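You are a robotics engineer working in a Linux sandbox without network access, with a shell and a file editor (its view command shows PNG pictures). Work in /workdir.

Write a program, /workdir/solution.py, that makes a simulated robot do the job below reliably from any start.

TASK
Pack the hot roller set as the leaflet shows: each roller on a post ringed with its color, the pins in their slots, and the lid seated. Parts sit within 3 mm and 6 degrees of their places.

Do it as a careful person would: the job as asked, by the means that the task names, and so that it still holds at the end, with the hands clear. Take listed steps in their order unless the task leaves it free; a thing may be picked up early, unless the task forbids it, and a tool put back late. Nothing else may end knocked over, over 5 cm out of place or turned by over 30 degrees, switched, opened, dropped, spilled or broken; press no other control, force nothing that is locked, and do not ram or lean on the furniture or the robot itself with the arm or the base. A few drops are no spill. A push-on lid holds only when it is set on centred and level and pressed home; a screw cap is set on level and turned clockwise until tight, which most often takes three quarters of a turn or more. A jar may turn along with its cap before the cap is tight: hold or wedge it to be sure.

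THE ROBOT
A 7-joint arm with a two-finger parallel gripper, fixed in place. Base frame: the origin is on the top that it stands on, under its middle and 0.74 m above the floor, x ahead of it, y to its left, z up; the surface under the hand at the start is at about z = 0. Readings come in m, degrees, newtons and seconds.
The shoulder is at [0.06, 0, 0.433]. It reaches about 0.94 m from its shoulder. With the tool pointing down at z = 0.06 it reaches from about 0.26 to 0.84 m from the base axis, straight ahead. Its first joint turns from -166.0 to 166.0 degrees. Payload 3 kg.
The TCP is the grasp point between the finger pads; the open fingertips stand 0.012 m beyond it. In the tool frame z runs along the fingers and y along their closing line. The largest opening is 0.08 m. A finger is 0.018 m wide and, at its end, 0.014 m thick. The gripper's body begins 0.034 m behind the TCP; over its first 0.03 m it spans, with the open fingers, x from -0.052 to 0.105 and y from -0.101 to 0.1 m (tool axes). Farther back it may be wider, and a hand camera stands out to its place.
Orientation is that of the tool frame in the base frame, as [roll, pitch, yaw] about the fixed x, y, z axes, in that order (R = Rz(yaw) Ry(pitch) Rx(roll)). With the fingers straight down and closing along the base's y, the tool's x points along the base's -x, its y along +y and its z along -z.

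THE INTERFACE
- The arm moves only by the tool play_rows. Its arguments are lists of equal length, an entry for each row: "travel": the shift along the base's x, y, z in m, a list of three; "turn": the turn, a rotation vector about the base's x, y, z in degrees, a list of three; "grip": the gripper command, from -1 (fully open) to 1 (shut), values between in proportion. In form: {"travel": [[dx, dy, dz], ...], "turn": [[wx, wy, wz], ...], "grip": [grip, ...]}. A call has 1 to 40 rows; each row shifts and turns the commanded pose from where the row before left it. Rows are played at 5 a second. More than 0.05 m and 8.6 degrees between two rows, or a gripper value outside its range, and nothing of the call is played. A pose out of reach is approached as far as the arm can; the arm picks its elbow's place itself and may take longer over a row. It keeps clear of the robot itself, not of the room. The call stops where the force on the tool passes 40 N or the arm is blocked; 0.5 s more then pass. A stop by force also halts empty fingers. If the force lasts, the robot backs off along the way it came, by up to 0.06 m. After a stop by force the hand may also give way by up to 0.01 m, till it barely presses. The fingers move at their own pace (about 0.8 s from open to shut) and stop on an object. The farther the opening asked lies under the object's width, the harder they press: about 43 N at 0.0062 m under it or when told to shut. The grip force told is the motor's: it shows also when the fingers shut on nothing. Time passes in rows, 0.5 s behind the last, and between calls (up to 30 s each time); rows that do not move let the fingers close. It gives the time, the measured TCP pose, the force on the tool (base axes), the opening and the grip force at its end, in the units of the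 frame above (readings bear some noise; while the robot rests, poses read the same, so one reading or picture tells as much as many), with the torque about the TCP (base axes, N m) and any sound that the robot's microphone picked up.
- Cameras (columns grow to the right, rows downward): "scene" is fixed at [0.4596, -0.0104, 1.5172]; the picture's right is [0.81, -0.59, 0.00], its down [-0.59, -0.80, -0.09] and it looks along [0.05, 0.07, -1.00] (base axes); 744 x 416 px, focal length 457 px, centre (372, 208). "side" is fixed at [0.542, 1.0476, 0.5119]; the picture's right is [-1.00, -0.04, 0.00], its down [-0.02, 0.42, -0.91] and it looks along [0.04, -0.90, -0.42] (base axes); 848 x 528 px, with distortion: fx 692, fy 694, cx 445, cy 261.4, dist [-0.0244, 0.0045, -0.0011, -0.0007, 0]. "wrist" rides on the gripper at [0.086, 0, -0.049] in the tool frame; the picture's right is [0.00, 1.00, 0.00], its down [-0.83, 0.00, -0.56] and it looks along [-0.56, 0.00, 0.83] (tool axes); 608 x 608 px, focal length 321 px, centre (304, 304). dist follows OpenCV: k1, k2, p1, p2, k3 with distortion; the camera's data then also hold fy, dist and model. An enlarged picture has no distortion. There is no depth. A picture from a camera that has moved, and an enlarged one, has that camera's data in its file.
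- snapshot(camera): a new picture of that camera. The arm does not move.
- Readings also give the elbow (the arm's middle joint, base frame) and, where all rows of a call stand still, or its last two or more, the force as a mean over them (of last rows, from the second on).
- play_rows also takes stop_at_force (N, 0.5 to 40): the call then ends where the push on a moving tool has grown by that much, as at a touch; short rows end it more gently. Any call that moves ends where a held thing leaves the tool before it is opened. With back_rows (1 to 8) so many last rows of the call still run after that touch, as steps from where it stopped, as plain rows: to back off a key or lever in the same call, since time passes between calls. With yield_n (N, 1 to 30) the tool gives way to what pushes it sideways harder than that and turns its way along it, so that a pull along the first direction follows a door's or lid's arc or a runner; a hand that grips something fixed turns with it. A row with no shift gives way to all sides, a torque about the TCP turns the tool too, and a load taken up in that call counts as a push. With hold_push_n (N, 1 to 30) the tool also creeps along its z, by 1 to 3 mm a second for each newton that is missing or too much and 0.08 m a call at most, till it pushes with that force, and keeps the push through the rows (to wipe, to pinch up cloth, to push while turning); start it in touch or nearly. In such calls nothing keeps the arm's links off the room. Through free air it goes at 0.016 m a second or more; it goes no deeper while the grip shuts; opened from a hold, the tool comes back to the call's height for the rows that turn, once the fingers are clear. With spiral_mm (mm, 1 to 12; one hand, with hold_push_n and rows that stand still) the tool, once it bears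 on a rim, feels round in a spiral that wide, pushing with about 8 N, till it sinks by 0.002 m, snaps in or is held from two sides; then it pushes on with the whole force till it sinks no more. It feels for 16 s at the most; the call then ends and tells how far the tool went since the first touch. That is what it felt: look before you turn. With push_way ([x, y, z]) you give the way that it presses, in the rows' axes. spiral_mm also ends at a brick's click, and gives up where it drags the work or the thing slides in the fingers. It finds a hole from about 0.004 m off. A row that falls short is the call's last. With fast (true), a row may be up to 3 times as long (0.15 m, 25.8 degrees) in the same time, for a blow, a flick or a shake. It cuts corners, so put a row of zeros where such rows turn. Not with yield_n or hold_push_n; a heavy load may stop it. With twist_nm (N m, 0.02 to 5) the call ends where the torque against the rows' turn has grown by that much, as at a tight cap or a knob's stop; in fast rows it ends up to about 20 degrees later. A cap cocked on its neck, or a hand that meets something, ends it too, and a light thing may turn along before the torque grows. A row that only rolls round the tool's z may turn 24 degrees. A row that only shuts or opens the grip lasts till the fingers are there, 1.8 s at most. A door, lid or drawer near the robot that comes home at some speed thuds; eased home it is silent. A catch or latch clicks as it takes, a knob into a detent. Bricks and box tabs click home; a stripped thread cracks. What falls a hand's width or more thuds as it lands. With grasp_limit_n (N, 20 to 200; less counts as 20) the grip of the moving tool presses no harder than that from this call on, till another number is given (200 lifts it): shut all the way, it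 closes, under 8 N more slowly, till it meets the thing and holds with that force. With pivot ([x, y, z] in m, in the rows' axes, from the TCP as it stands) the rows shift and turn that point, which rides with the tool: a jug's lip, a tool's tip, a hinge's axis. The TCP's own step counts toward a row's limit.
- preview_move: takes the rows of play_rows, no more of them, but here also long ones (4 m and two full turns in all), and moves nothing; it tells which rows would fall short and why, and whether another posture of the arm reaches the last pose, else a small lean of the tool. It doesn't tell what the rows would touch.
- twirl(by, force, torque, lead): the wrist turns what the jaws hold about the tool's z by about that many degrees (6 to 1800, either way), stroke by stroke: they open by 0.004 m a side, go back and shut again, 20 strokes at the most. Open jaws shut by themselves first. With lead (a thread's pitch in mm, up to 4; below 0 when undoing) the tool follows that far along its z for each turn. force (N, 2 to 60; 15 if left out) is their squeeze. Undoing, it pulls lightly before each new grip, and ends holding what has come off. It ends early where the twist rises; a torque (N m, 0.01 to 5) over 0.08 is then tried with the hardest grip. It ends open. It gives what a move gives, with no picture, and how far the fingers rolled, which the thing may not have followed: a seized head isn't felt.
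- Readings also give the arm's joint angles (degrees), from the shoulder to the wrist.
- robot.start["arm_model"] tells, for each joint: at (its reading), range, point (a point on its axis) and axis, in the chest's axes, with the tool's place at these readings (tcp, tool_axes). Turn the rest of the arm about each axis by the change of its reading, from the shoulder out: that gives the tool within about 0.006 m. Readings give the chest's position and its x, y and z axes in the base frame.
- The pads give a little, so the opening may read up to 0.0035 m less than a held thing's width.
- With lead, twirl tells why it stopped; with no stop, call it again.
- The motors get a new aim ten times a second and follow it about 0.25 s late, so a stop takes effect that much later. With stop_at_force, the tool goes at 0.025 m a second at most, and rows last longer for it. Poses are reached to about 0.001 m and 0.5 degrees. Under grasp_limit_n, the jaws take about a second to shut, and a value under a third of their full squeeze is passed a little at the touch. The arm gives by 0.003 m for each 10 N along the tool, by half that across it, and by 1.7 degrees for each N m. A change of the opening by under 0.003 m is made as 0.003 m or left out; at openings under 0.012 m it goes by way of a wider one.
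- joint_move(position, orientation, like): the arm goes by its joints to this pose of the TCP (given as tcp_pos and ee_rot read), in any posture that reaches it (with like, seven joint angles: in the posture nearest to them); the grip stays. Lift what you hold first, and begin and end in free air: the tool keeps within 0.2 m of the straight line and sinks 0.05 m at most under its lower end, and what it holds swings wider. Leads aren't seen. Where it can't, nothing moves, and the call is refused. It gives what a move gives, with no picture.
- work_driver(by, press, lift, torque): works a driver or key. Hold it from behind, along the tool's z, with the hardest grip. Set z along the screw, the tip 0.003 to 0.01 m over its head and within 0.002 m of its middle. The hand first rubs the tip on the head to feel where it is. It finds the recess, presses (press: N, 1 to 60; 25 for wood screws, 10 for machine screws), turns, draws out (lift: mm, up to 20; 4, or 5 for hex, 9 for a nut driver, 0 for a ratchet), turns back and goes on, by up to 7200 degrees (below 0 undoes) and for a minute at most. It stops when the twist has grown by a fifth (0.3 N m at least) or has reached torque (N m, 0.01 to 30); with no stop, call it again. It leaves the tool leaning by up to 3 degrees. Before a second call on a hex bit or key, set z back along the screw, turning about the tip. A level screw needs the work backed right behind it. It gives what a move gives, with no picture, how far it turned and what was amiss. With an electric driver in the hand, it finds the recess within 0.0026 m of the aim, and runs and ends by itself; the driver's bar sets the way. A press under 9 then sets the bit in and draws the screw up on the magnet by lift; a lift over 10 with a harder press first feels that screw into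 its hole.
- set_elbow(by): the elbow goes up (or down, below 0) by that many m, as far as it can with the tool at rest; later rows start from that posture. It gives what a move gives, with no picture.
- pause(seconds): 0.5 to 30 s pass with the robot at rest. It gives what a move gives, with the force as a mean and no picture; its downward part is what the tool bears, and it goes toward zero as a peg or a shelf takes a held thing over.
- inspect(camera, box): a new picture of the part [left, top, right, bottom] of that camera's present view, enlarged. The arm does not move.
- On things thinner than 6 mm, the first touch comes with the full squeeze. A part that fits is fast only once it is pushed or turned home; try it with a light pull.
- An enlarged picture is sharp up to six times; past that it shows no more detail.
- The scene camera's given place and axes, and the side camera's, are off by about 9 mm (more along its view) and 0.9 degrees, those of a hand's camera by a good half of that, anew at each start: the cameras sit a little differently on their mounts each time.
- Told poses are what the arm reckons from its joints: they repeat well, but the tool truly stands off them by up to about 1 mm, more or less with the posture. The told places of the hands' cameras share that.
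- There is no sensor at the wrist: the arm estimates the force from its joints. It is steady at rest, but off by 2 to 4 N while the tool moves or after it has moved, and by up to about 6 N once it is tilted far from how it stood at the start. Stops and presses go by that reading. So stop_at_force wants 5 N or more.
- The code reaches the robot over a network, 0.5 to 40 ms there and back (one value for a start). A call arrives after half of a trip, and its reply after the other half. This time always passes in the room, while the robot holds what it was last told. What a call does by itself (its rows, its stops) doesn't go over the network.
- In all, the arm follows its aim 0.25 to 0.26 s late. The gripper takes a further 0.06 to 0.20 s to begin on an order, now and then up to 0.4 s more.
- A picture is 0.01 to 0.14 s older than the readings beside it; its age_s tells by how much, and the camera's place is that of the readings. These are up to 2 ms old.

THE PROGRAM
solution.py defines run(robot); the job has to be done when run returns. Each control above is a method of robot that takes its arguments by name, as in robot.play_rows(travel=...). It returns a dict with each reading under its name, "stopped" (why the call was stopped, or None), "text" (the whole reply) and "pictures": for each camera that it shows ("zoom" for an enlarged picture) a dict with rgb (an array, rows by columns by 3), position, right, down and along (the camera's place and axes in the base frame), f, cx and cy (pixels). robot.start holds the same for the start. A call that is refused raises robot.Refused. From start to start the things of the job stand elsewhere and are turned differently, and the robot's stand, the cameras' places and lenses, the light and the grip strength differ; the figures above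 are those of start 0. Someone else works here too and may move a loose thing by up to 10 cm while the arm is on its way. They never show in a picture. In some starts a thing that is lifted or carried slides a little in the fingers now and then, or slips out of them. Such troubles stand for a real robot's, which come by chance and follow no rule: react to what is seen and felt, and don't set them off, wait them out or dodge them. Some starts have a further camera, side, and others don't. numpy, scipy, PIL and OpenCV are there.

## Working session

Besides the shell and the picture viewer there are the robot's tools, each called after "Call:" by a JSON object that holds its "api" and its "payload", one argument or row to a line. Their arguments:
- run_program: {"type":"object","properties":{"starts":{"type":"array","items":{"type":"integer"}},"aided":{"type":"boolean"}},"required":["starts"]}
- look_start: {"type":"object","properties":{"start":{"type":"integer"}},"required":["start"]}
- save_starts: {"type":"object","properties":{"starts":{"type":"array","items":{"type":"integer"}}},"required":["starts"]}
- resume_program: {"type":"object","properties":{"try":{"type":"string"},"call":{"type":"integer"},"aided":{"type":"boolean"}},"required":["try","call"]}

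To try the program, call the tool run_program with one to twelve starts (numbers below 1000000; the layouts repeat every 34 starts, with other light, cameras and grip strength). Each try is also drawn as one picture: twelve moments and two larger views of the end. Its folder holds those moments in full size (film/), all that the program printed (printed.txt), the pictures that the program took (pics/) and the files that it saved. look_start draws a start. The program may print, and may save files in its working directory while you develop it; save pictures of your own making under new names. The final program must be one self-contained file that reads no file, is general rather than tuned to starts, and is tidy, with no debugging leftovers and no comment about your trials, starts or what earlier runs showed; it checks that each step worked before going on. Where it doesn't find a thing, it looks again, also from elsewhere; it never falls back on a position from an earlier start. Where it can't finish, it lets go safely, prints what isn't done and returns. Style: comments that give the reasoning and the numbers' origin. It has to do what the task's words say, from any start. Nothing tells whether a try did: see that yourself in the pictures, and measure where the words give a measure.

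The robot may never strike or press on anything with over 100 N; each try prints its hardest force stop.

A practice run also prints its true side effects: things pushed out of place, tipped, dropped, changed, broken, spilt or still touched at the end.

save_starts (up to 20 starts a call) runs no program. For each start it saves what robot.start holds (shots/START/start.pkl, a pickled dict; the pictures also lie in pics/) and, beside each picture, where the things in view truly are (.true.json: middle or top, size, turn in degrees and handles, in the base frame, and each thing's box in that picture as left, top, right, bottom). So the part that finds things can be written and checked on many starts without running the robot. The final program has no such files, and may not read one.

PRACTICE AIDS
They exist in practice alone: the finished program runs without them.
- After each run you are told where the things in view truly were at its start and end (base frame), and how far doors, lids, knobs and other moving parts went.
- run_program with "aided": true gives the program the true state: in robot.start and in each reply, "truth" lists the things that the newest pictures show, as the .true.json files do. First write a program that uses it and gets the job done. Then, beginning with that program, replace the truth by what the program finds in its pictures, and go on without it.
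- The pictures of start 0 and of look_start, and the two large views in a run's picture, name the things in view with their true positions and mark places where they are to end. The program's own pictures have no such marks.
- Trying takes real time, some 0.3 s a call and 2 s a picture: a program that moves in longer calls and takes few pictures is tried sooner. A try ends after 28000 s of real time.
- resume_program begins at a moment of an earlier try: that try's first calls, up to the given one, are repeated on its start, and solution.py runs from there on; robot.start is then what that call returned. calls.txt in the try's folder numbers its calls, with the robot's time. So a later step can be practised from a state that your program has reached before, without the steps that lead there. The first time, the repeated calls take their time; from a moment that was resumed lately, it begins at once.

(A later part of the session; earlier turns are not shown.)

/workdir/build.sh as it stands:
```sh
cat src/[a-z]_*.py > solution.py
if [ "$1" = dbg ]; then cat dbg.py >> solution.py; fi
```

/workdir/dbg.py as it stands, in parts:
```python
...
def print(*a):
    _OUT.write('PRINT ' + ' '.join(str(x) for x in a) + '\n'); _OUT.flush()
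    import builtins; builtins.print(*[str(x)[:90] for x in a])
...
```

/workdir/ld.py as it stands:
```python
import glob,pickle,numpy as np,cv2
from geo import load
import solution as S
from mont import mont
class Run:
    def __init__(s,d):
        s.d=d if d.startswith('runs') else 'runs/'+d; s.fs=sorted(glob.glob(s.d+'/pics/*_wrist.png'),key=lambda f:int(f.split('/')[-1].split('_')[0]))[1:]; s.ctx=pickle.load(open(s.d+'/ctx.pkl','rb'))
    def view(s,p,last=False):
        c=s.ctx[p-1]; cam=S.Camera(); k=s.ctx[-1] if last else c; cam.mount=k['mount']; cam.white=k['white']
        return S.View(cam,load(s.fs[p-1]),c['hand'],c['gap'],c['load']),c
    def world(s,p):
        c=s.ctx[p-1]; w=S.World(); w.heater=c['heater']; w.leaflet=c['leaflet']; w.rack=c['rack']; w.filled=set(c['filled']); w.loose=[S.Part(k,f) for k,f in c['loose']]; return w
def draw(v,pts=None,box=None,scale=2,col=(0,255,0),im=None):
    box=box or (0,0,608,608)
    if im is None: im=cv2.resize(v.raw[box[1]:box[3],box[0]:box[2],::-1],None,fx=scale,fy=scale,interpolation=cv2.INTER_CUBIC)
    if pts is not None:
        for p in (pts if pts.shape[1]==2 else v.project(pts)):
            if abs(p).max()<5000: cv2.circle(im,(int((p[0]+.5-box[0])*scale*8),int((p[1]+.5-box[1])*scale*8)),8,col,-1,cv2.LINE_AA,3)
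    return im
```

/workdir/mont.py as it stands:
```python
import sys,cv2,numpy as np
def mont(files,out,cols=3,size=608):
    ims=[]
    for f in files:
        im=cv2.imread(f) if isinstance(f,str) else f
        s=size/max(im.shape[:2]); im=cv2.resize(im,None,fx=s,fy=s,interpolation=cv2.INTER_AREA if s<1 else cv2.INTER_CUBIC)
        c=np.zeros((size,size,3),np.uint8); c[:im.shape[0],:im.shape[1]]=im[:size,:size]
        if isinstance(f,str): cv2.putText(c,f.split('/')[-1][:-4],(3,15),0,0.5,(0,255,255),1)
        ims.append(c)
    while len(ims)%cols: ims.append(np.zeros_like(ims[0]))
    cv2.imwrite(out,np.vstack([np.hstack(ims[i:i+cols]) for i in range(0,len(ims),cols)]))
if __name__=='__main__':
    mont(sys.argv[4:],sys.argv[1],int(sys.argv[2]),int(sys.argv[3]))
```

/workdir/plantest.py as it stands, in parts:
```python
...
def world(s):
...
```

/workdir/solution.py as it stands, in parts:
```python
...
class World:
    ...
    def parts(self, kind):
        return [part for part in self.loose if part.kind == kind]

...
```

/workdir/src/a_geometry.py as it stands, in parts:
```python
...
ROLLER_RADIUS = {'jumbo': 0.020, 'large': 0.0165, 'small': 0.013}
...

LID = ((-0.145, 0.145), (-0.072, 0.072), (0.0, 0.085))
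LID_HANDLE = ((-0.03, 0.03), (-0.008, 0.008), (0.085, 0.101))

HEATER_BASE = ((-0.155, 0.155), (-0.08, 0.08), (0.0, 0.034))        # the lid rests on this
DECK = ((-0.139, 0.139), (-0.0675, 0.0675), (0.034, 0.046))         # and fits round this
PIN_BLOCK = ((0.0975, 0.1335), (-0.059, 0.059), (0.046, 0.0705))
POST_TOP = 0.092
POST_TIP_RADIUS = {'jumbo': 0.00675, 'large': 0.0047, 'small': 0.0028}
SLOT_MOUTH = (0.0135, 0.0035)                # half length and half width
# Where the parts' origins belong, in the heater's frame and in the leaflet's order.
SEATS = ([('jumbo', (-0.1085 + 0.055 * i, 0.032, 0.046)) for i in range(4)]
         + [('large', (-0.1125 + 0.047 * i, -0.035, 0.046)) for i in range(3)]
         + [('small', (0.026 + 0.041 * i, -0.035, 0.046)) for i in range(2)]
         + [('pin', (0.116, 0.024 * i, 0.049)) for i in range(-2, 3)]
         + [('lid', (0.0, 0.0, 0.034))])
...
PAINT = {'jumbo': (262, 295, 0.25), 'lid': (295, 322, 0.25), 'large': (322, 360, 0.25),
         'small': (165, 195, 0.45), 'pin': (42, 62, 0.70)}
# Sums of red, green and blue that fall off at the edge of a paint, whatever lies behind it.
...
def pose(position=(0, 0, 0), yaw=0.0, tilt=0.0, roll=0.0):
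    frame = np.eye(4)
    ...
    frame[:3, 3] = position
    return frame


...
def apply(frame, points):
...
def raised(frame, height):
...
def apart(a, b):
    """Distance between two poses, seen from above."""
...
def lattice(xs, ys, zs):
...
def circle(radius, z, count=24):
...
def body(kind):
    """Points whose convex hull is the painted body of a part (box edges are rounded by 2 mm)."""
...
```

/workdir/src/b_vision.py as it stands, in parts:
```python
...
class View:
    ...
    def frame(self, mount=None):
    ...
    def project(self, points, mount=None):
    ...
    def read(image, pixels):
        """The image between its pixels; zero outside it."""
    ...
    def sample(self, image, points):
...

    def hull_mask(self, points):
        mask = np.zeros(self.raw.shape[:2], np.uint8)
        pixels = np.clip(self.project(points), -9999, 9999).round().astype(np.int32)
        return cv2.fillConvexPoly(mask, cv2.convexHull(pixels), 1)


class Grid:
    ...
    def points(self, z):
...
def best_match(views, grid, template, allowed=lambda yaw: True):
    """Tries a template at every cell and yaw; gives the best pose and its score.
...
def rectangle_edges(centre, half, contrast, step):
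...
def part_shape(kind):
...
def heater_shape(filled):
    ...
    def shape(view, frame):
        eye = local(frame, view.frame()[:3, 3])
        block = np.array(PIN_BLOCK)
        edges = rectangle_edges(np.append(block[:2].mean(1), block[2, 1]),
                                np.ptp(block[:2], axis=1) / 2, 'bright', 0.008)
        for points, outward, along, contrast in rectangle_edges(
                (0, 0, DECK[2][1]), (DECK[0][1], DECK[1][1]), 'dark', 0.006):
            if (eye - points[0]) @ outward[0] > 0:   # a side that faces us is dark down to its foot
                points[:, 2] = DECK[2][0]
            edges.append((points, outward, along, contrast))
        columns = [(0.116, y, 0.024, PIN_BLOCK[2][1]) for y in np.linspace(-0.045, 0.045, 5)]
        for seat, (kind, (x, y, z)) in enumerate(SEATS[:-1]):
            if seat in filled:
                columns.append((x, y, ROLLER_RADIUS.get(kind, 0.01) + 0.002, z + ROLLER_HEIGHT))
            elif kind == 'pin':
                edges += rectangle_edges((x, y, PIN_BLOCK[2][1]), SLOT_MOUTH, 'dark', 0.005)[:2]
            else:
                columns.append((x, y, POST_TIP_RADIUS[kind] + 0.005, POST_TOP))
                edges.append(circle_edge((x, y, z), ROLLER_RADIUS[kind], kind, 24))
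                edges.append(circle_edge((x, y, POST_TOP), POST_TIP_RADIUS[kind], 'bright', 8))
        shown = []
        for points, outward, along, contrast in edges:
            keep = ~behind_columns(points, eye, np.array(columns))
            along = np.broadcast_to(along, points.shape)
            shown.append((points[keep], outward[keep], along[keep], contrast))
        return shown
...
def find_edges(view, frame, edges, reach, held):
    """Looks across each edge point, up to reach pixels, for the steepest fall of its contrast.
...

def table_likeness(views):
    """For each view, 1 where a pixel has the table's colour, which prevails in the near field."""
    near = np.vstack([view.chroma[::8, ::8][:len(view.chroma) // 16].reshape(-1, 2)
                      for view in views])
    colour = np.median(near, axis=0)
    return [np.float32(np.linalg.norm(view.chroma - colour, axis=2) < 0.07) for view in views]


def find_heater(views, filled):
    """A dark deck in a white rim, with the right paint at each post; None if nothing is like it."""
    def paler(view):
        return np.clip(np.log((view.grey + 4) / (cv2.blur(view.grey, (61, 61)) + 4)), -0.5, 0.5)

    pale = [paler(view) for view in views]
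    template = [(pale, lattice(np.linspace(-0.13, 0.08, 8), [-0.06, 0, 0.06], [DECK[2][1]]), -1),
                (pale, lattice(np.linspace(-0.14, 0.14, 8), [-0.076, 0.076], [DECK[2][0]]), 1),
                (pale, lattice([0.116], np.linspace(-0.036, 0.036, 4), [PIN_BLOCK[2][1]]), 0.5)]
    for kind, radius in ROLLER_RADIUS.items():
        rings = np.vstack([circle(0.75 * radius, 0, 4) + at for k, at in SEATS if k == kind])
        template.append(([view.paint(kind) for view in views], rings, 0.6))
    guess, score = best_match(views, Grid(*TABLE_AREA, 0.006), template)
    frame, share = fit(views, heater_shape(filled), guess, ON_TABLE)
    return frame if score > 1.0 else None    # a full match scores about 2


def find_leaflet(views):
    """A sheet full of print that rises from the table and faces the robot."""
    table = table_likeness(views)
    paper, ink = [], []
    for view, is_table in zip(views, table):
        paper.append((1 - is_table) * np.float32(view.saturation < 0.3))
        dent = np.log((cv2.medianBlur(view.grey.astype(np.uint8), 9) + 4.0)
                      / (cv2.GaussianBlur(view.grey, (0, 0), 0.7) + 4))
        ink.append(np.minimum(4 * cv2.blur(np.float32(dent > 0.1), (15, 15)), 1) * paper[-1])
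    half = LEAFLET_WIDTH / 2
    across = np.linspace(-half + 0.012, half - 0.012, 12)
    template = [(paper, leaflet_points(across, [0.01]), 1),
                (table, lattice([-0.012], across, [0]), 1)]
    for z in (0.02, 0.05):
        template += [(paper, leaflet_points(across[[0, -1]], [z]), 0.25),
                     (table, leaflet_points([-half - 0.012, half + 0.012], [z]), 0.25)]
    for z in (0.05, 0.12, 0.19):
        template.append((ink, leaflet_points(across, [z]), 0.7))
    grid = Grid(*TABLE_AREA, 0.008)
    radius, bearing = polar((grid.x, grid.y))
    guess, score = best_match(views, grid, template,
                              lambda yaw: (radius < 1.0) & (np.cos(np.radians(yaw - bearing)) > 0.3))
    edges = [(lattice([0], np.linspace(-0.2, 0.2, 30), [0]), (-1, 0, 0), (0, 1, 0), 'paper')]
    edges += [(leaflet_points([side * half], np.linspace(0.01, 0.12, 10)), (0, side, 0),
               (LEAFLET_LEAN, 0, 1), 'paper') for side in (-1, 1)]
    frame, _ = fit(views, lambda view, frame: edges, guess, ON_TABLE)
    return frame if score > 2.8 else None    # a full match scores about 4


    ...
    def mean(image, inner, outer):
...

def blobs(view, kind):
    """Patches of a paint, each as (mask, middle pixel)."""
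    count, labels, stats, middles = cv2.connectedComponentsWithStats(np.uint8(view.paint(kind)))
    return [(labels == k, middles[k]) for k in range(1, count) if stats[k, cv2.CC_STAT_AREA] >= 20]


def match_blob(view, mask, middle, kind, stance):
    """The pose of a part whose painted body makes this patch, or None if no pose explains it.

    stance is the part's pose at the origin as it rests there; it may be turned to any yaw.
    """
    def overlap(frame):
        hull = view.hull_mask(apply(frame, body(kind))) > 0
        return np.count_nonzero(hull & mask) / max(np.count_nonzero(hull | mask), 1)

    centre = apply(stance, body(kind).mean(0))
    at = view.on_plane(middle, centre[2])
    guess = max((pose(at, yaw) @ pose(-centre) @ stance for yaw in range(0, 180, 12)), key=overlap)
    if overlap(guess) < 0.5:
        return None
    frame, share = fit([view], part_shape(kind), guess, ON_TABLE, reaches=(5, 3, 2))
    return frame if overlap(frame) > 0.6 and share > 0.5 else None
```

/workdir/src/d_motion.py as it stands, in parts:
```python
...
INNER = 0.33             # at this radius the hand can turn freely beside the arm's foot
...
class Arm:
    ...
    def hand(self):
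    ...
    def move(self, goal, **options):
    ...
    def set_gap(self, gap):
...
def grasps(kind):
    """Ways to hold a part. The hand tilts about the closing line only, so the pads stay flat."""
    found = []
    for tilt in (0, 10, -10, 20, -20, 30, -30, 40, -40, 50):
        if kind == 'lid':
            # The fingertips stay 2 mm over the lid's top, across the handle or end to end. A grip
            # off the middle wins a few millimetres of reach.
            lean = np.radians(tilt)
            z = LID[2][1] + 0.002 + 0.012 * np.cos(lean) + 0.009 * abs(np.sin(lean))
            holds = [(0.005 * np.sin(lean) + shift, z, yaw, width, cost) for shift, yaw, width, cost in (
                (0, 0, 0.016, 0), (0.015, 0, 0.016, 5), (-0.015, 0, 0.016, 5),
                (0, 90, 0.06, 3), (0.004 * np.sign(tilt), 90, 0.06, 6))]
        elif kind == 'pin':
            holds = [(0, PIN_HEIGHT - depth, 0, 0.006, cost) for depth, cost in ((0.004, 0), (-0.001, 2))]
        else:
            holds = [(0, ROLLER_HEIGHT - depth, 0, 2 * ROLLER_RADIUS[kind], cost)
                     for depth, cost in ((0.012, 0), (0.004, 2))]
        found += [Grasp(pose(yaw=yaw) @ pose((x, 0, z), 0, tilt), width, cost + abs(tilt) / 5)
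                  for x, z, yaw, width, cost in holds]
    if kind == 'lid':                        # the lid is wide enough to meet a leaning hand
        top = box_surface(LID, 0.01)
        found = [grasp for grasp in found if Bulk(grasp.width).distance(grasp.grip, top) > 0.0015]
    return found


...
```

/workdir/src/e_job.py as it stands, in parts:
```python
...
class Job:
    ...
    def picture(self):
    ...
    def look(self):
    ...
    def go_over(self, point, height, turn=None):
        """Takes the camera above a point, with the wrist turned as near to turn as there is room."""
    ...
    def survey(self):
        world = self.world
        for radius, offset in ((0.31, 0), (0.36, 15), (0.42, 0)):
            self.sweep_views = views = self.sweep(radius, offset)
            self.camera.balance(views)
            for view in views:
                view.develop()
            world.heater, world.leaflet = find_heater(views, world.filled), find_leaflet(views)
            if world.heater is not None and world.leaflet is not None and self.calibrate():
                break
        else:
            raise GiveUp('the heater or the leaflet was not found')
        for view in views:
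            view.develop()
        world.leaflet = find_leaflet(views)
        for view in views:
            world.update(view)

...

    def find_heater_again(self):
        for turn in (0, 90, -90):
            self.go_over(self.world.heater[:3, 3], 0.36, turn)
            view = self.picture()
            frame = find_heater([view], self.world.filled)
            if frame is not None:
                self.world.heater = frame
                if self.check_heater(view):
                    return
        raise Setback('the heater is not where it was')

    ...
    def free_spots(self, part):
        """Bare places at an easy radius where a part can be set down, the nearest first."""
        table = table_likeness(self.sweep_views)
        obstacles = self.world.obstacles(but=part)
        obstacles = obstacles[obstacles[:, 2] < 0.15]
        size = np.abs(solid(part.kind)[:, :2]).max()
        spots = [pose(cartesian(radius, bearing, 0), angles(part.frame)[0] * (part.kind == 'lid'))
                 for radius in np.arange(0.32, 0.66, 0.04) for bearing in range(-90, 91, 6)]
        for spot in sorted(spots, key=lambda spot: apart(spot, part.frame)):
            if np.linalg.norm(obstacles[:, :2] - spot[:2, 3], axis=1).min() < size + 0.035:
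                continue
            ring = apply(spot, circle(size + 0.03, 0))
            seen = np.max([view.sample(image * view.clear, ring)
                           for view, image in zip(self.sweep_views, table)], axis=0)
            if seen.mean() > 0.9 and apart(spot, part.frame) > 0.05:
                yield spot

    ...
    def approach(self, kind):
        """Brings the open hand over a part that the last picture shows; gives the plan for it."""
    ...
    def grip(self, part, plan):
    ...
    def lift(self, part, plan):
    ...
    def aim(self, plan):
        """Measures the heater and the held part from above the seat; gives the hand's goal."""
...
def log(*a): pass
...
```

View /workdir/pics/m.png

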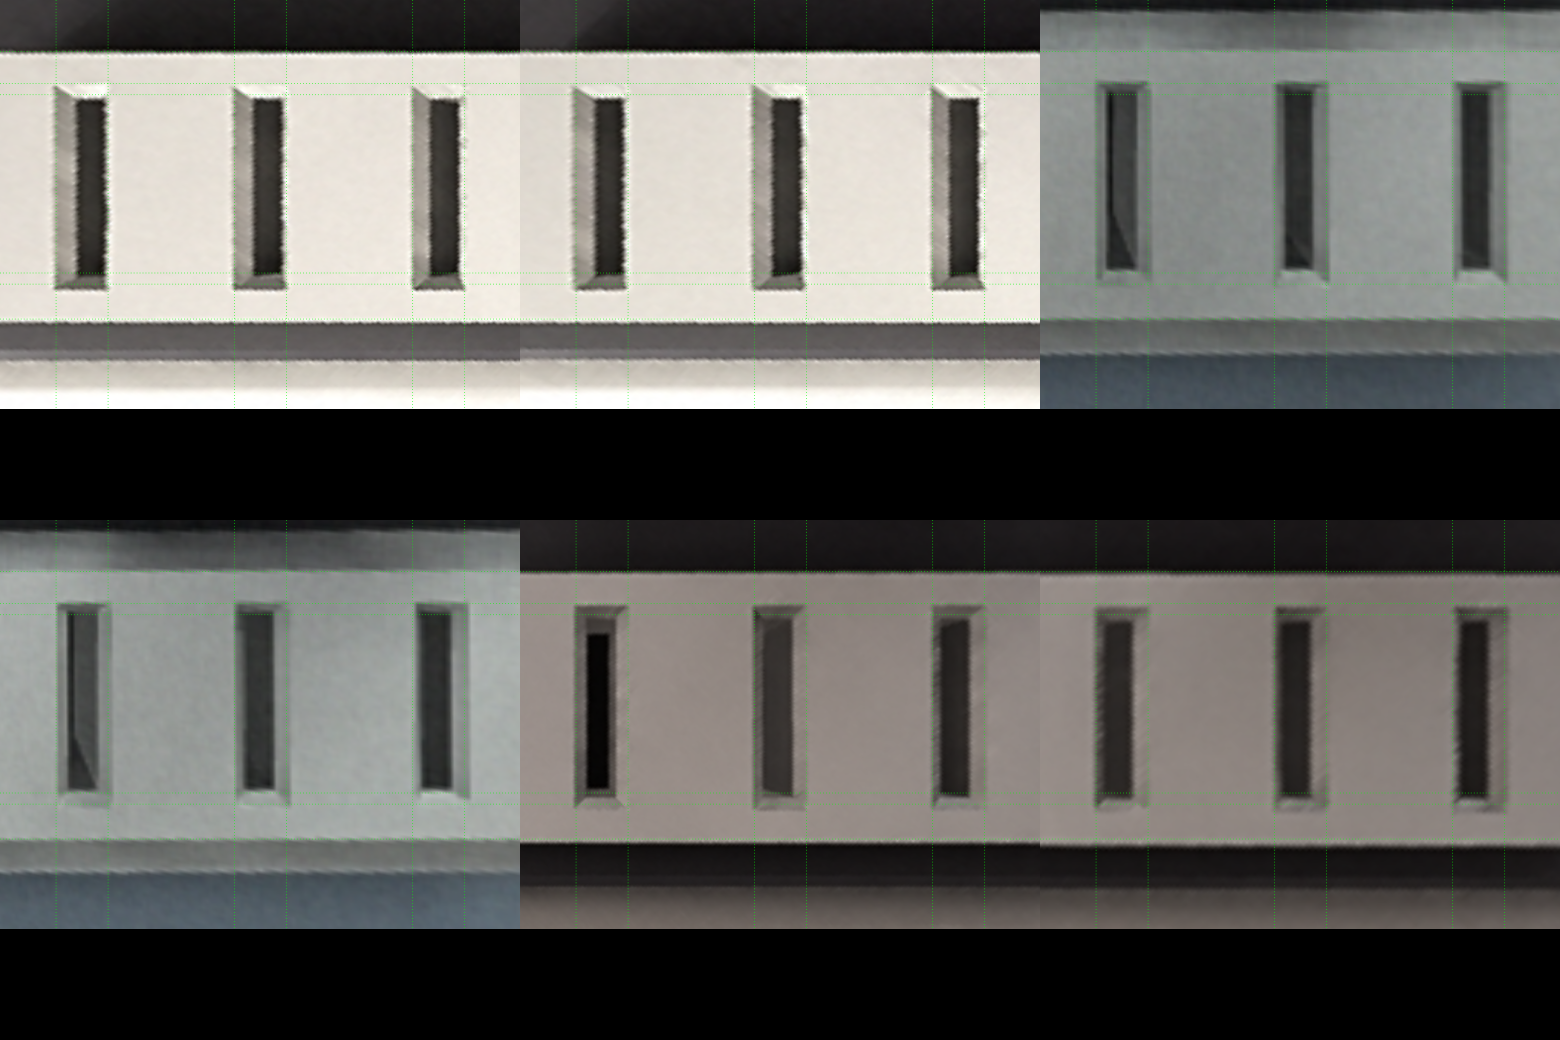

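```bash
cd /workdir && python3 - <<'E'
import re
p='src/a_geometry.py'; s=open(p).read()
s=s.replace("DECK = ((-0.139, 0.139), (-0.0675, 0.0675), (0.034, 0.046))         # and","DECK = ((-0.1392, 0.1392), (-0.068, 0.068), (0.034, 0.046))         # and")
s=s.replace("PIN_BLOCK = ((0.0975, 0.1335), (-0.059, 0.059), (0.046, 0.0705))","PIN_BLOCK = ((0.0968, 0.133), (-0.0582, 0.0582), (0.046, 0.072))")
s=s.replace("POST_TIP_RADIUS = {'jumbo': 0.00675, 'large': 0.0047, 'small': 0.0028}\nSLOT_MOUTH = (0.0135, 0.0035)                # half length and half width\n","POST_TIP_RADIUS = {'jumbo': 0.0066, 'large': 0.0046, 'small': 0.0026}\n")
s=s.replace("(-0.1085 + 0.055 * i, 0.032, 0.046)","(-0.1084 + 0.0551 * i, 0.0321, 0.046)").replace("(-0.1125 + 0.047 * i, -0.035","(-0.1124 + 0.047 * i, -0.035").replace("(0.026 + 0.041 * i","(0.0258 + 0.041 * i").replace("('pin', (0.116,","('pin', (0.115,")
open(p,'w').write(s)
p='src/b_vision.py'; s=open(p).read()
s=s.replace("""            if (eye - points[0]) @ outward[0] > 0:   # a side that faces us is dark down to its foot
                points[:, 2] = DECK[2][0]
""","""            # A side that faces us is dark down to its foot; foot and top are rounded by 2 mm.
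            facing = (eye - points[0]) @ outward[0] > 0
            points[:, 2] = DECK[2][0] + 0.002 if facing else DECK[2][1] - 0.002
""")
s=s.replace("columns = [(0.116, y","columns = [(0.115, y").replace("lattice([0.116]","lattice([0.115]")
s=s.replace("""            elif kind == 'pin':
                edges += rectangle_edges((x, y, PIN_BLOCK[2][1]), SLOT_MOUTH, 'dark', 0.005)[:2]
            else:
""","""            elif kind in ROLLER_RADIUS:
""")
open(p,'w').write(s)
E
sh build.sh dbg; python3 ba2.py | grep -v -e ring -e tip; cat > t6.py <<'E'
from ld import *
ims=[]
for d,p in (('008_start29',64),('008_start29',65)):
    r=Run(d); v,c=r.view(p,True)
    t=[t for t in c['truth'] if 'lid' in t['name']][0]; print(t)
    f=S.pose([*t['centre'][:2],0],t['yaw'])
    pts=S.apply(f,np.vstack([e[0] for e in S.part_shape('lid')(v,f)]))
    im=draw(v,pts,None,1.5); im=np.clip(im*1.5,0,255).astype(np.uint8); ims.append(im)
mont(ims,'pics/m.png',2,800)
E
python3 t6.py
```

```text
156 2021 26242
block [-0.11  0.   -0.19  0.03 -0.05] n 3377 mad 0.11 inl 0.93
deck0.036 [ 1.1   0.02  0.96  1.17 -0.22] n 2248 mad 0.09 inl 0.95
deck0.044 [ 0.87  0.01 -0.34  1.02  0.02] n 6328 mad 0.07 inl 0.99
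runs/008_start1 [-0.23  0.24  0.43] [ 0.12  0.05 -0.  ]
runs/008_start13 [-0.08  0.47  0.6 ] [0.21 0.02 0.02]
runs/008_start18 [-0.37 -0.04  0.43] [0.06 0.13 0.03]
runs/008_start29 [-0.05  0.09  0.23] [0.07 0.01 0.03]
runs/008_start32 [0.13 0.21 0.33] [ 0.06 -0.05 -0.04]
runs/008_start4 [-1.43  0.44  1.01] [0.2  0.39 0.16]
{'name': 'roller lid', 'centre': [0.315, 0.721, 0.051], 'size': [0.29, 0.144, 0.101], 'yaw': 2.0, 'tilt': 0, 'foot_top_z': [0.0, 0.101]}
{'name': 'roller lid', 'centre': [0.315, 0.721, 0.051], 'size': [0.29, 0.144, 0.101], 'yaw': 2.0, 'tilt': 0, 'foot_top_z': [0.0, 0.101]}
```

View /workdir/pics/m.png

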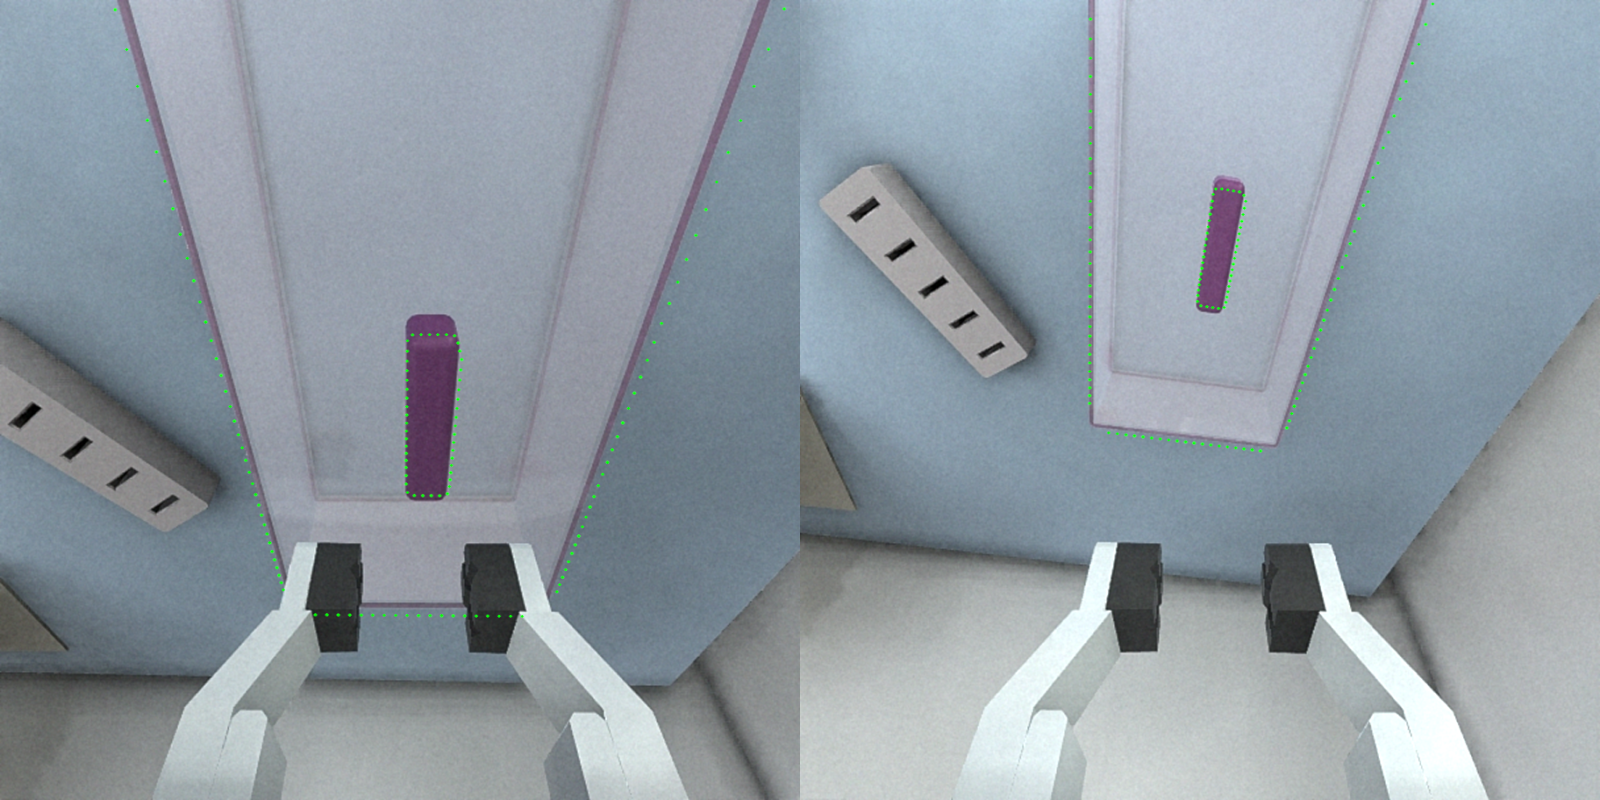

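```bash
cd /workdir && python3 - <<'E'
p='src/a_geometry.py'; s=open(p).read()
s=s.replace("(-0.1392, 0.1392)","(-0.1405, 0.1405)").replace("(0.0968, 0.133)","(0.0954, 0.1316)")
s=s.replace("(-0.1084 + 0.0551 * i, 0.0321, 0.046)","(-0.1098 + 0.0551 * i, 0.0321, 0.046)").replace("(-0.1124 + 0.047 * i","(-0.1138 + 0.047 * i").replace("(0.0258 + 0.041 * i","(0.0244 + 0.041 * i").replace("('pin', (0.115,","('pin', (0.1135,")
open(p,'w').write(s)
p='src/b_vision.py'; s=open(p).read()
s=s.replace("columns = [(0.115, y","columns = [(0.1135, y").replace("lattice([0.115]","lattice([0.1135]")
open(p,'w').write(s)
E
sh build.sh dbg; python3 ba2.py | grep -v -e ring -e tip -e runs; cat > ba3.py <<'E'
from ld import *
from scipy.optimize import least_squares
np.set_printoptions(precision=2,suppress=True,linewidth=200)
V=[]; F=[]
for ri,d in enumerate(sorted(glob.glob('runs/008_start*'))):
    r=Run(d); last=None; f=None
    for p in range(1,min(len(r.ctx),66)):
        c=r.ctx[p-1]; t=[t for t in c['truth'] if 'lid' in t['name']]
        if not t or c['held'] is not None: continue
        g=S.pose([*t[0]['centre'][:2],0],t[0]['yaw'])
        if f is None: f=g
        if S.apart(f,g)>.002: continue
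        v,c=r.view(p,True); P=S.apply(f,S.body('lid'))
        if v.sample(v.clear,P).min()<.99 or np.linalg.norm(v.frame()[:3,3]-P[0])>.5: continue
        V.append((len(F),v))
    F.append(f)
print(len(V),[i for i,v in V])
x=np.array([.034,.008,.101,.082,.081,.145,.072]); dp=np.zeros((len(F),3))
def setx(x):
    S.LID_HANDLE=((-x[0],x[0]),(-x[1],x[1]),(x[3],x[2])); S.LID=((-x[5],x[5]),(-x[6],x[6]),(0,x[4]))
for it,reach in enumerate((6,4,3,2,2,2)):
    setx(x); O=[]
    for i,v in V:
        f=F[i]@S.pose([*dp[i,:2],0],np.degrees(dp[i,2])); E=S.part_shape('lid')(v,f)
        for k,e in enumerate((E[:1],E[1:])):
            O.append((i,v,k,*S.find_edges(v,f,e,reach,False)[:3]))
    def res(y):
        n=x+y[:7]; d=dp+y[7:].reshape(-1,3); out=[]
        for i,v,k,P,pix,nor in O:
            Q=P.copy()
            if k==0: Q[:,0]*=n[0]/x[0]; Q[:,1]*=n[1]/x[1]; Q[:,2]=n[3]+(P[:,2]-x[3])*(n[2]-n[3])/(x[2]-x[3])
            else: Q[:,0]*=n[5]/x[5]; Q[:,1]*=n[6]/x[6]; Q[:,2]=n[4]
            out.append(((v.project(S.apply(F[i]@S.pose([*d[i,:2],0],np.degrees(d[i,2])),Q))-pix)*nor).sum(1))
        return np.concatenate(out+[y*100])
    s=least_squares(res,np.zeros(7+dp.size),loss='cauchy',f_scale=.5,x_scale=1e-3,max_nfev=15); x=x+s.x[:7]; dp=dp+s.x[7:].reshape(-1,3)
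    print(x*1000,'mad %.2f inl %.2f'%(np.median(abs(s.fun)),(abs(s.fun)<1.2).mean()),len(s.fun))
print(dp*[1000,1000,57.3])
E
python3 ba3.py
```

```text
156 2037 26307
block [-0.1  -0.   -0.17  0.03 -0.05] n 3384 mad 0.11 inl 0.93
deck0.036 [ 0.25  0.04  1.45  0.43 -0.16] n 2188 mad 0.08 inl 0.95
deck0.044 [ 0.33  0.   -0.35  0.6   0.03] n 6447 mad 0.07 inl 0.99
5 [1, 2, 3, 3, 5]
[ 34.09   7.49 101.46  83.06  79.82 147.43  72.88] mad 0.27 inl 0.80 646
[ 34.13   7.52 101.43  82.96  79.78 147.29  72.91] mad 0.27 inl 0.81 650
[ 34.12   7.52 101.43  82.97  79.79 147.32  72.91] mad 0.27 inl 0.81 651
[ 34.12   7.52 101.43  82.97  79.86 147.31  72.89] mad 0.28 inl 0.82 648
[ 34.12   7.52 101.43  82.97  79.86 147.32  72.89] mad 0.28 inl 0.82 648
[ 34.11   7.52 101.43  82.97  79.86 147.32  72.89] mad 0.28 inl 0.82 648
[[ 0.   -0.    0.  ]
 [ 1.58  1.22  0.71]
 [ 1.86 -0.62 -0.31]
 [-1.43 -0.66  0.19]
 [-0.    0.    0.  ]
 [-0.54  2.8  -1.11]]
```

```bash
cd /workdir && python3 - <<'E'
p='src/a_geometry.py'; s=open(p).read()
s=s.replace("LID = ((-0.145, 0.145), (-0.072, 0.072), (0.0, 0.085))","LID = ((-0.145, 0.145), (-0.072, 0.072), (0.0, 0.081))")
s=s.replace("LID_HANDLE = ((-0.03, 0.03), (-0.008, 0.008), (0.085, 0.101))","LID_HANDLE = ((-0.034, 0.034), (-0.0075, 0.0075), (0.082, 0.101))")
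s=s.replace("(-0.1405, 0.1405)","(-0.141, 0.141)").replace("'pin': (42, 62, 0.70)","'pin': (42, 62, 0.65)")
open(p,'w').write(s)
p='src/b_vision.py'; s=open(p).read()
a=s.index("def table_likeness"); b=s.index("def find_heater")
s=s[:a]+'''def table_likeness(views, heater):
    """For each view, 1 where a pixel has the table's colour, which prevails round the heater."""
    round_about = apply(heater, np.vstack([circle(radius, 0, 60) for radius in (0.19, 0.22)]))
    round_about = np.vstack([round_about, apply(heater, lattice(np.linspace(-0.15, 0.15, 30),
                                                                [-0.11, 0.11], [0]))])
    colour = np.median(np.vstack([view.sample(view.chroma, round_about[view.shows(round_about)])
                                  for view in views if view.shows(round_about).any()]), axis=0)
    return [np.float32(np.linalg.norm(view.chroma - colour, axis=2) < 0.07) for view in views]


'''+s[b:]
s=s.replace("def find_leaflet(views):","def find_leaflet(views, heater):").replace("    table = table_likeness(views)\n","    table = table_likeness(views, heater)\n")
s=s.replace("lambda yaw: (radius < 1.0) & (np.cos(np.radians(yaw - bearing)) > 0.3))","lambda yaw: in_range & (np.cos(np.radians(yaw - bearing)) > 0.3))")
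s=s.replace("    guess, score = best_match(views, grid, template,\n","    in_range = (radius > INNER) & (radius < 1.0)\n    guess, score = best_match(views, grid, template,\n")
s=s.replace('''    def hull_mask(self, points):''','''    def shows(self, points):
        return self.sample(self.clear, points) > 0.99

    def hull_mask(self, points):''')
a=s.index("def blobs"); b=s.index("def match_blob")
s=s[:a]+'''def blobs(view, kind):
    """Patches of a paint, each as (mask, middle pixel); a glint doesn't break a patch."""
    paint = cv2.morphologyEx(np.uint8(view.paint(kind)), cv2.MORPH_CLOSE, np.ones((5, 5), np.uint8))
    patches = []
    for contour in cv2.findContours(paint, cv2.RETR_EXTERNAL, cv2.CHAIN_APPROX_SIMPLE)[0]:
        if cv2.contourArea(contour) >= 12:
            mask = cv2.fillConvexPoly(np.zeros_like(paint), cv2.convexHull(contour), 1) > 0
            patches.append((mask, np.argwhere(mask).mean(0)[::-1]))
    return patches


'''+s[b:]
open(p,'w').write(s)
p='src/e_job.py'; s=open(p).read()
s=s.replace("world.heater, world.leaflet = find_heater(views, world.filled), find_leaflet(views)\n            if world.heater is not None and world.leaflet","world.heater = find_heater(views, world.filled)\n            world.leaflet = None if world.heater is None else find_leaflet(views, world.heater)\n            if world.leaflet")
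s=s.replace("find_leaflet(views)\n","find_leaflet(views, world.heater)\n").replace("table_likeness(self.sweep_views)","table_likeness(self.sweep_views, self.world.heater)")
open(p,'w').write(s)
p='src/d_motion.py'; s=open(p).read()
s=s.replace("(0, 0, 0.016, 0), (0.015, 0, 0.016, 5), (-0.015, 0, 0.016, 5),","(0, 0, 0.015, 0), (0.015, 0, 0.015, 5), (-0.015, 0, 0.015, 5),").replace("(0, 90, 0.06, 3), (0.004 * np.sign(tilt), 90, 0.06, 6)","(0, 90, 0.068, 3), (0.004 * np.sign(tilt), 90, 0.068, 6)")
open(p,'w').write(s)
E
cat build.sh; cat > exp1.py <<'E'

def _pack(self):
    self.survey(); w=self.world; arm=self.arm
    lid=w.parts('lid')[0]
    for turn,h in ((-90,.18),(0,.25),(90,.18),(180,.25),(45,.3),(-45,.2)):
        self.go_over(lid.frame[:3,3],h,turn); self.look()
    w.filled=set()
    part,plan=self.approach('lid'); self.grip(part,plan); self.lift(part,plan); self.picture()
    goal=self.aim(plan)
    arm.move(raised(goal,.03)); self.picture()
    st=arm.move(raised(goal,-.004),stop_at_force=10); log('put',self,arm.hand[2,3]-goal[2,3],st); self.picture()
    for f in (10,20,28):
        arm.reading=self.robot.play_rows(travel=[[0,0,0]]*12,turn=[[0,0,0]]*12,grip=[arm.grip]*12,hold_push_n=f,push_way=[0,0,-1])
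        log('press',self,f,arm.hand[2,3]-goal[2,3],arm.reading['text']); self.picture()
    arm.move(raised(arm.hand,.006)); log('up',self,arm.hand[2,3]-goal[2,3],arm.reading['wrist_force']); self.picture()
    arm.move(goal,stop_at_force=10)
    arm.set_gap(.03); self.held=None; arm.move(raised(goal,.07)); w.filled={14}; self.picture()
    for turn,h in ((-90,.25),(90,.3)):
        self.go_over(w.heater[:3,3],h,turn); self.picture()
Job.pack=_pack
E
sh build.sh dbg; cat exp1.py >> solution.py
```

```text
cat src/[a-z]_*.py > solution.py
if [ "$1" = dbg ]; then cat dbg.py >> solution.py; fi
```

Call:
{"api": "run_program", "payload": {
  "starts": [9,32],
  "aided": true
}}

```text
start 9: the program ran to its end; ended at 105 s after 107 calls; force stops 4, the hardest at 60 N; side effects: none; picture: runs/009_start9/film.png
truly, at the start (base frame, m): roller heater middle [0.379, 0.023, 0.046], turned -51.0 degrees; jumbo roller middle [0.774, -0.263, 0.031], turned -73.0 degrees; jumbo roller middle [0.726, -0.049, 0.031], turned -106.0 degrees; jumbo roller middle [0.733, -0.162, 0.031], turned 174.0 degrees; jumbo roller middle [0.505, -0.171, 0.031], turned 131.0 degrees; large roller middle [0.573, -0.133, 0.031], turned 170.0 degrees; large roller middle [0.543, -0.385, 0.031], turned 78.0 degrees; large roller middle [0.527, 0.115, 0.031], turned -138.0 degrees; small roller middle [0.574, 0.038, 0.031], turned -6.0 degrees; small roller middle [0.458, 0.152, 0.031], turned -11.0 degrees; roller pin middle [0.223, 0.219, 0.035], turned -30.0 degrees; roller pin middle [0.238, 0.245, 0.035], turned -30.0 degrees; roller pin middle [0.253, 0.271, 0.035], turned -30.0 degrees; roller pin middle [0.266, 0.294, 0.035], turned -30.0 degrees; roller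 pin middle [0.281, 0.32, 0.035], turned -30.0 degrees; roller lid middle [0.078, 0.424, 0.051], turned 141.0 degrees
truly, at the end (base frame, m): roller heater middle [0.378, 0.024, 0.046], turned -51.0 degrees; jumbo roller middle [0.774, -0.263, 0.031], turned -73.0 degrees; jumbo roller middle [0.726, -0.049, 0.031], turned -106.0 degrees; jumbo roller middle [0.733, -0.162, 0.031], turned 174.0 degrees; jumbo roller middle [0.505, -0.171, 0.031], turned 131.0 degrees; large roller middle [0.573, -0.133, 0.031], turned 170.0 degrees; large roller middle [0.543, -0.385, 0.031], turned 78.0 degrees; large roller middle [0.527, 0.115, 0.031], turned -138.0 degrees; small roller middle [0.574, 0.038, 0.031], turned -6.0 degrees; small roller middle [0.458, 0.152, 0.031], turned -11.0 degrees; roller pin middle [0.223, 0.219, 0.035], turned -30.0 degrees; roller pin middle [0.238, 0.245, 0.035], turned -30.0 degrees; roller pin middle [0.253, 0.271, 0.035], turned -30.0 degrees; roller pin middle [0.266, 0.294, 0.035], turned -30.0 degrees; roller pin middle [0.281, 0.32, 0.035], turned -30.0 degrees; roller lid middle [0.379, 0.025, 0.09], turned -51.0 degrees

start 32: the program ran to its end; ended at 119 s after 108 calls; force stops 0; side effects: none; picture: runs/009_start32/film.png
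truly, at the start (base frame, m): roller heater middle [0.421, -0.106, 0.046], turned 80.0 degrees; jumbo roller middle [-0.017, -0.347, 0.031], turned -71.0 degrees; jumbo roller middle [-0.033, -0.264, 0.031], turned -88.0 degrees; jumbo roller middle [0.111, -0.247, 0.031], turned 42.0 degrees; jumbo roller middle [0.328, -0.325, 0.031], turned 77.0 degrees; large roller middle [0.235, -0.415, 0.031], turned 161.0 degrees; large roller middle [0.255, -0.334, 0.031], turned 10.0 degrees; large roller middle [0.505, -0.383, 0.031], turned -146.0 degrees; small roller middle [0.11, -0.447, 0.031], turned -119.0 degrees; small roller middle [0.34, -0.414, 0.031], turned 147.0 degrees; roller pin middle [0.629, -0.33, 0.035], turned 152.0 degrees; roller pin middle [0.615, -0.357, 0.035], turned 152.0 degrees; roller pin middle [0.601, -0.383, 0.035], turned 152.0 degrees; roller pin middle [0.588, -0.407, 0.035], turned 152.0 degrees; roller pin middle [0.574, -0.433, 0.035], turned 152.0 degrees; roller lid middle [0.827, -0.3, 0.051], turned 111.0 degrees
truly, at the end (base frame, m): roller heater middle [0.421, -0.106, 0.046], turned 80.0 degrees; jumbo roller middle [-0.017, -0.347, 0.031], turned -71.0 degrees; jumbo roller middle [-0.033, -0.264, 0.031], turned -88.0 degrees; jumbo roller middle [0.111, -0.247, 0.031], turned 42.0 degrees; jumbo roller middle [0.328, -0.325, 0.031], turned 77.0 degrees; large roller middle [0.235, -0.415, 0.031], turned 161.0 degrees; large roller middle [0.255, -0.334, 0.031], turned 10.0 degrees; large roller middle [0.505, -0.383, 0.031], turned -146.0 degrees; small roller middle [0.11, -0.447, 0.031], turned -119.0 degrees; small roller middle [0.34, -0.414, 0.031], turned 147.0 degrees; roller pin middle [0.629, -0.33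, 0.035], turned 152.0 degrees; roller pin middle [0.615, -0.357, 0.035], turned 152.0 degrees; roller pin middle [0.601, -0.383, 0.035], turned 152.0 degrees; roller pin middle [0.588, -0.407, 0.035], turned 152.0 degrees; roller pin middle [0.574, -0.433, 0.035], turned 152.0 degrees; roller lid middle [0.422, -0.105, 0.09], turned -100.0 degrees
```

```bash
cd /workdir; for s in 9 32; do cut -c1-150 runs/009_start$s/log.txt | grep -v -e '^joint' -e '^elbow' -e '^chest' -e '^time' -e '^torque' -e '^ee_rot' -e '^grip_f' -e '^finger' -e '^$' -e '^tcp'; done; python3 - <<'E'
from ld import *
r=Run('009_start9'); n=len(r.ctx); print(n)
mont([draw(r.view(p)[0],None,None,1) for p in (19,20,22,n-3,n-1,n)],'pics/m.png',3,520)
print([t for t in r.ctx[-1]['truth'] if 'lid' in t['name']])
E
```

```text
[43 p11 t36] calibrate share 0.97 mount [-4.  -2.7 -3. ] [-0.16  0.35 -0.32] ERR(-1.2 1.3 0.0 yaw0.4 tilt 0) white [1. 1. 1.]
[70 p17 t62] plan lid merit 14.9 grip z0.095 [0. 0.] w0.015 pick r0.42 t53 place r0.32 t-55 drop 0.000 seat 14
[74 p18 t69] approach moved 1.2 ERR(-1.3 -0.4 -0.5 yaw0.5 tilt 0)
[77 p18 t74] grip gap 0.0161 force 26.2
   true in hand [-0.2  0.4  0.2] tilt 0 gap 0.0161
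   true in hand [ 0.9 -0.2  0.3] tilt 0 gap 0.0161
[82 p20 t82] held share 0.73 slide [-1.4 -0.5  1.2] rot [ 0.1 -0.3  0.1] ERR(-1.6 1.5 0.9 yaw0.3 tilt 0)
[82 p20 t82] heater share 1.00 moved 0.4 ERR(-0.8 1.3 0.0 yaw0.4 tilt 0)
   true in hand [0.5 0.1 0.2] tilt 0 gap 0.0161
[85 p21 t85] put short 5.5 STOP F [-0.2, -1.5, -1.3]
   true in hand [0.3 0.2 1. ] tilt 0 gap 0.0161
   [87] play_rows stopped=stopped in row 8: the force on the tool passed its limit at 48 N (the  []
[87 p22 t88] press 10 0.004200000000000009 time_s: 87.5
wrist_force: [-1.5, 0.4, -0.6]
mean force: [-1.32, -1.02, 7.64]
stops so far: 1, the hardest at 48 N
stopped in row 8: the force on the tool passed its limit at 48 N (the readings are from after the stop); the commanded pose is now the measured one
   true in hand [0.2 0.1 1.3] tilt 0 gap 0.0161
   [89] play_rows stopped=stopped in row 3: the force on the tool passed its limit at 60 N (the  []
[89 p23 t88] press 20 0.0033999999999999864 time_s: 88.4
wrist_force: [0.2, -0.7, -2.5]
mean force: [-2.0, -0.35, 11.42]
stops so far: 2, the hardest at 60 N
stopped in row 3: the force on the tool passed its limit at 60 N (the readings are from after the stop); the commanded pose is now the measured one
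   true in hand [ 0.  -0.9  2.1] tilt 0 gap 0.0161
[91 p24 t91] press 28 0.0032999999999999974 time_s: 91.4
wrist_force: [-0.5, -0.2, 24.6]
mean force: [-2.6, -0.84, 24.82]
stops so far: 2, the hardest at 60 N
   true in hand [ 0.5 -0.5  1.2] tilt 0 gap 0.0161
[93 p25 t92] up 0.003599999999999992 [-0.9, -0.2, -0.5]
   true in hand [-0.3  0.1  1.9] tilt 0 gap 0.0161
   [95] play_rows stopped=stopped in row 2: the force on the tool passed its limit at 59 N (the  []
   [96] play_rows stopped=stopped in row 1: the force on the tool passed its limit at 43 N (the  []
cpu 5
[42 p11 t39] calibrate share 0.96 mount [-1.5  4.4  1.9] [-0.25 -0.32  0.37] ERR(0.1 0.1 0.0 yaw-0.3 tilt 0) white [0.99 1.02 1.  ]
[68 p17 t60] plan lid merit 10.6 grip z0.097 [  0. -20.] w0.015 pick r0.82 t-48 place r0.38 t96 drop 0.000 seat 14
[74 p18 t75] approach moved 0.6 ERR(-0.1 1.1 -0.5 yaw0.4 tilt 0)
[77 p18 t80] grip gap 0.0160 force 29.6
   true in hand [ 1.4  0.1 -0. ] tilt 0 gap 0.0160
   true in hand [ 0.7 -0.3 -0.6] tilt 0 gap 0.0160
[83 p20 t88] held share 0.54 slide [0.1 0.  0.3] rot [ 0.3 -0.2 -0. ] ERR(-0.4 -0.6 0.7 yaw0.7 tilt 0)
[83 p20 t88] heater share 0.99 moved 0.2 ERR(0.2 0.3 0.0 yaw-0.3 tilt 0)
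   true in hand [ 0.5 -0.3 -0.6] tilt 1 gap 0.0160
[86 p21 t91] put short 4.5 STOP F [-2.7, 0.5, -4.4]
   true in hand [1.3 0.4 0.5] tilt 0 gap 0.0160
[88 p22 t94] press 10 0.004245507260638048 time_s: 94.1
wrist_force: [-4.9, 2.4, 9.7]
mean force: [-4.91, 2.54, 7.63]
   true in hand [1.5 0.7 0.8] tilt 0 gap 0.0160
[90 p23 t97] press 20 0.004245507260638048 time_s: 97.1
wrist_force: [-7.4, 4.7, 20.5]
mean force: [-6.81, 4.26, 17.34]
   true in hand [1.5 0.7 0.8] tilt 0 gap 0.0160
[92 p24 t100] press 28 0.004245507260638048 time_s: 100.1
wrist_force: [-8.1, 5.6, 24.0]
mean force: [-8.06, 5.57, 24.86]
   true in hand [1.6 0.7 0.8] tilt 0 gap 0.0160
[94 p25 t101] up 0.004045507260638043 [-3.3, 0.7, 3.3]
   true in hand [ 1.9 -0.2  0.9] tilt 0 gap 0.0160
cpu 6
29
[{'name': 'roller lid', 'centre': [0.379, 0.025, 0.09], 'size': [0.29, 0.144, 0.101], 'yaw': -51.0, 'tilt': 0, 'foot_top_z': [0.039, 0.14]}]
```

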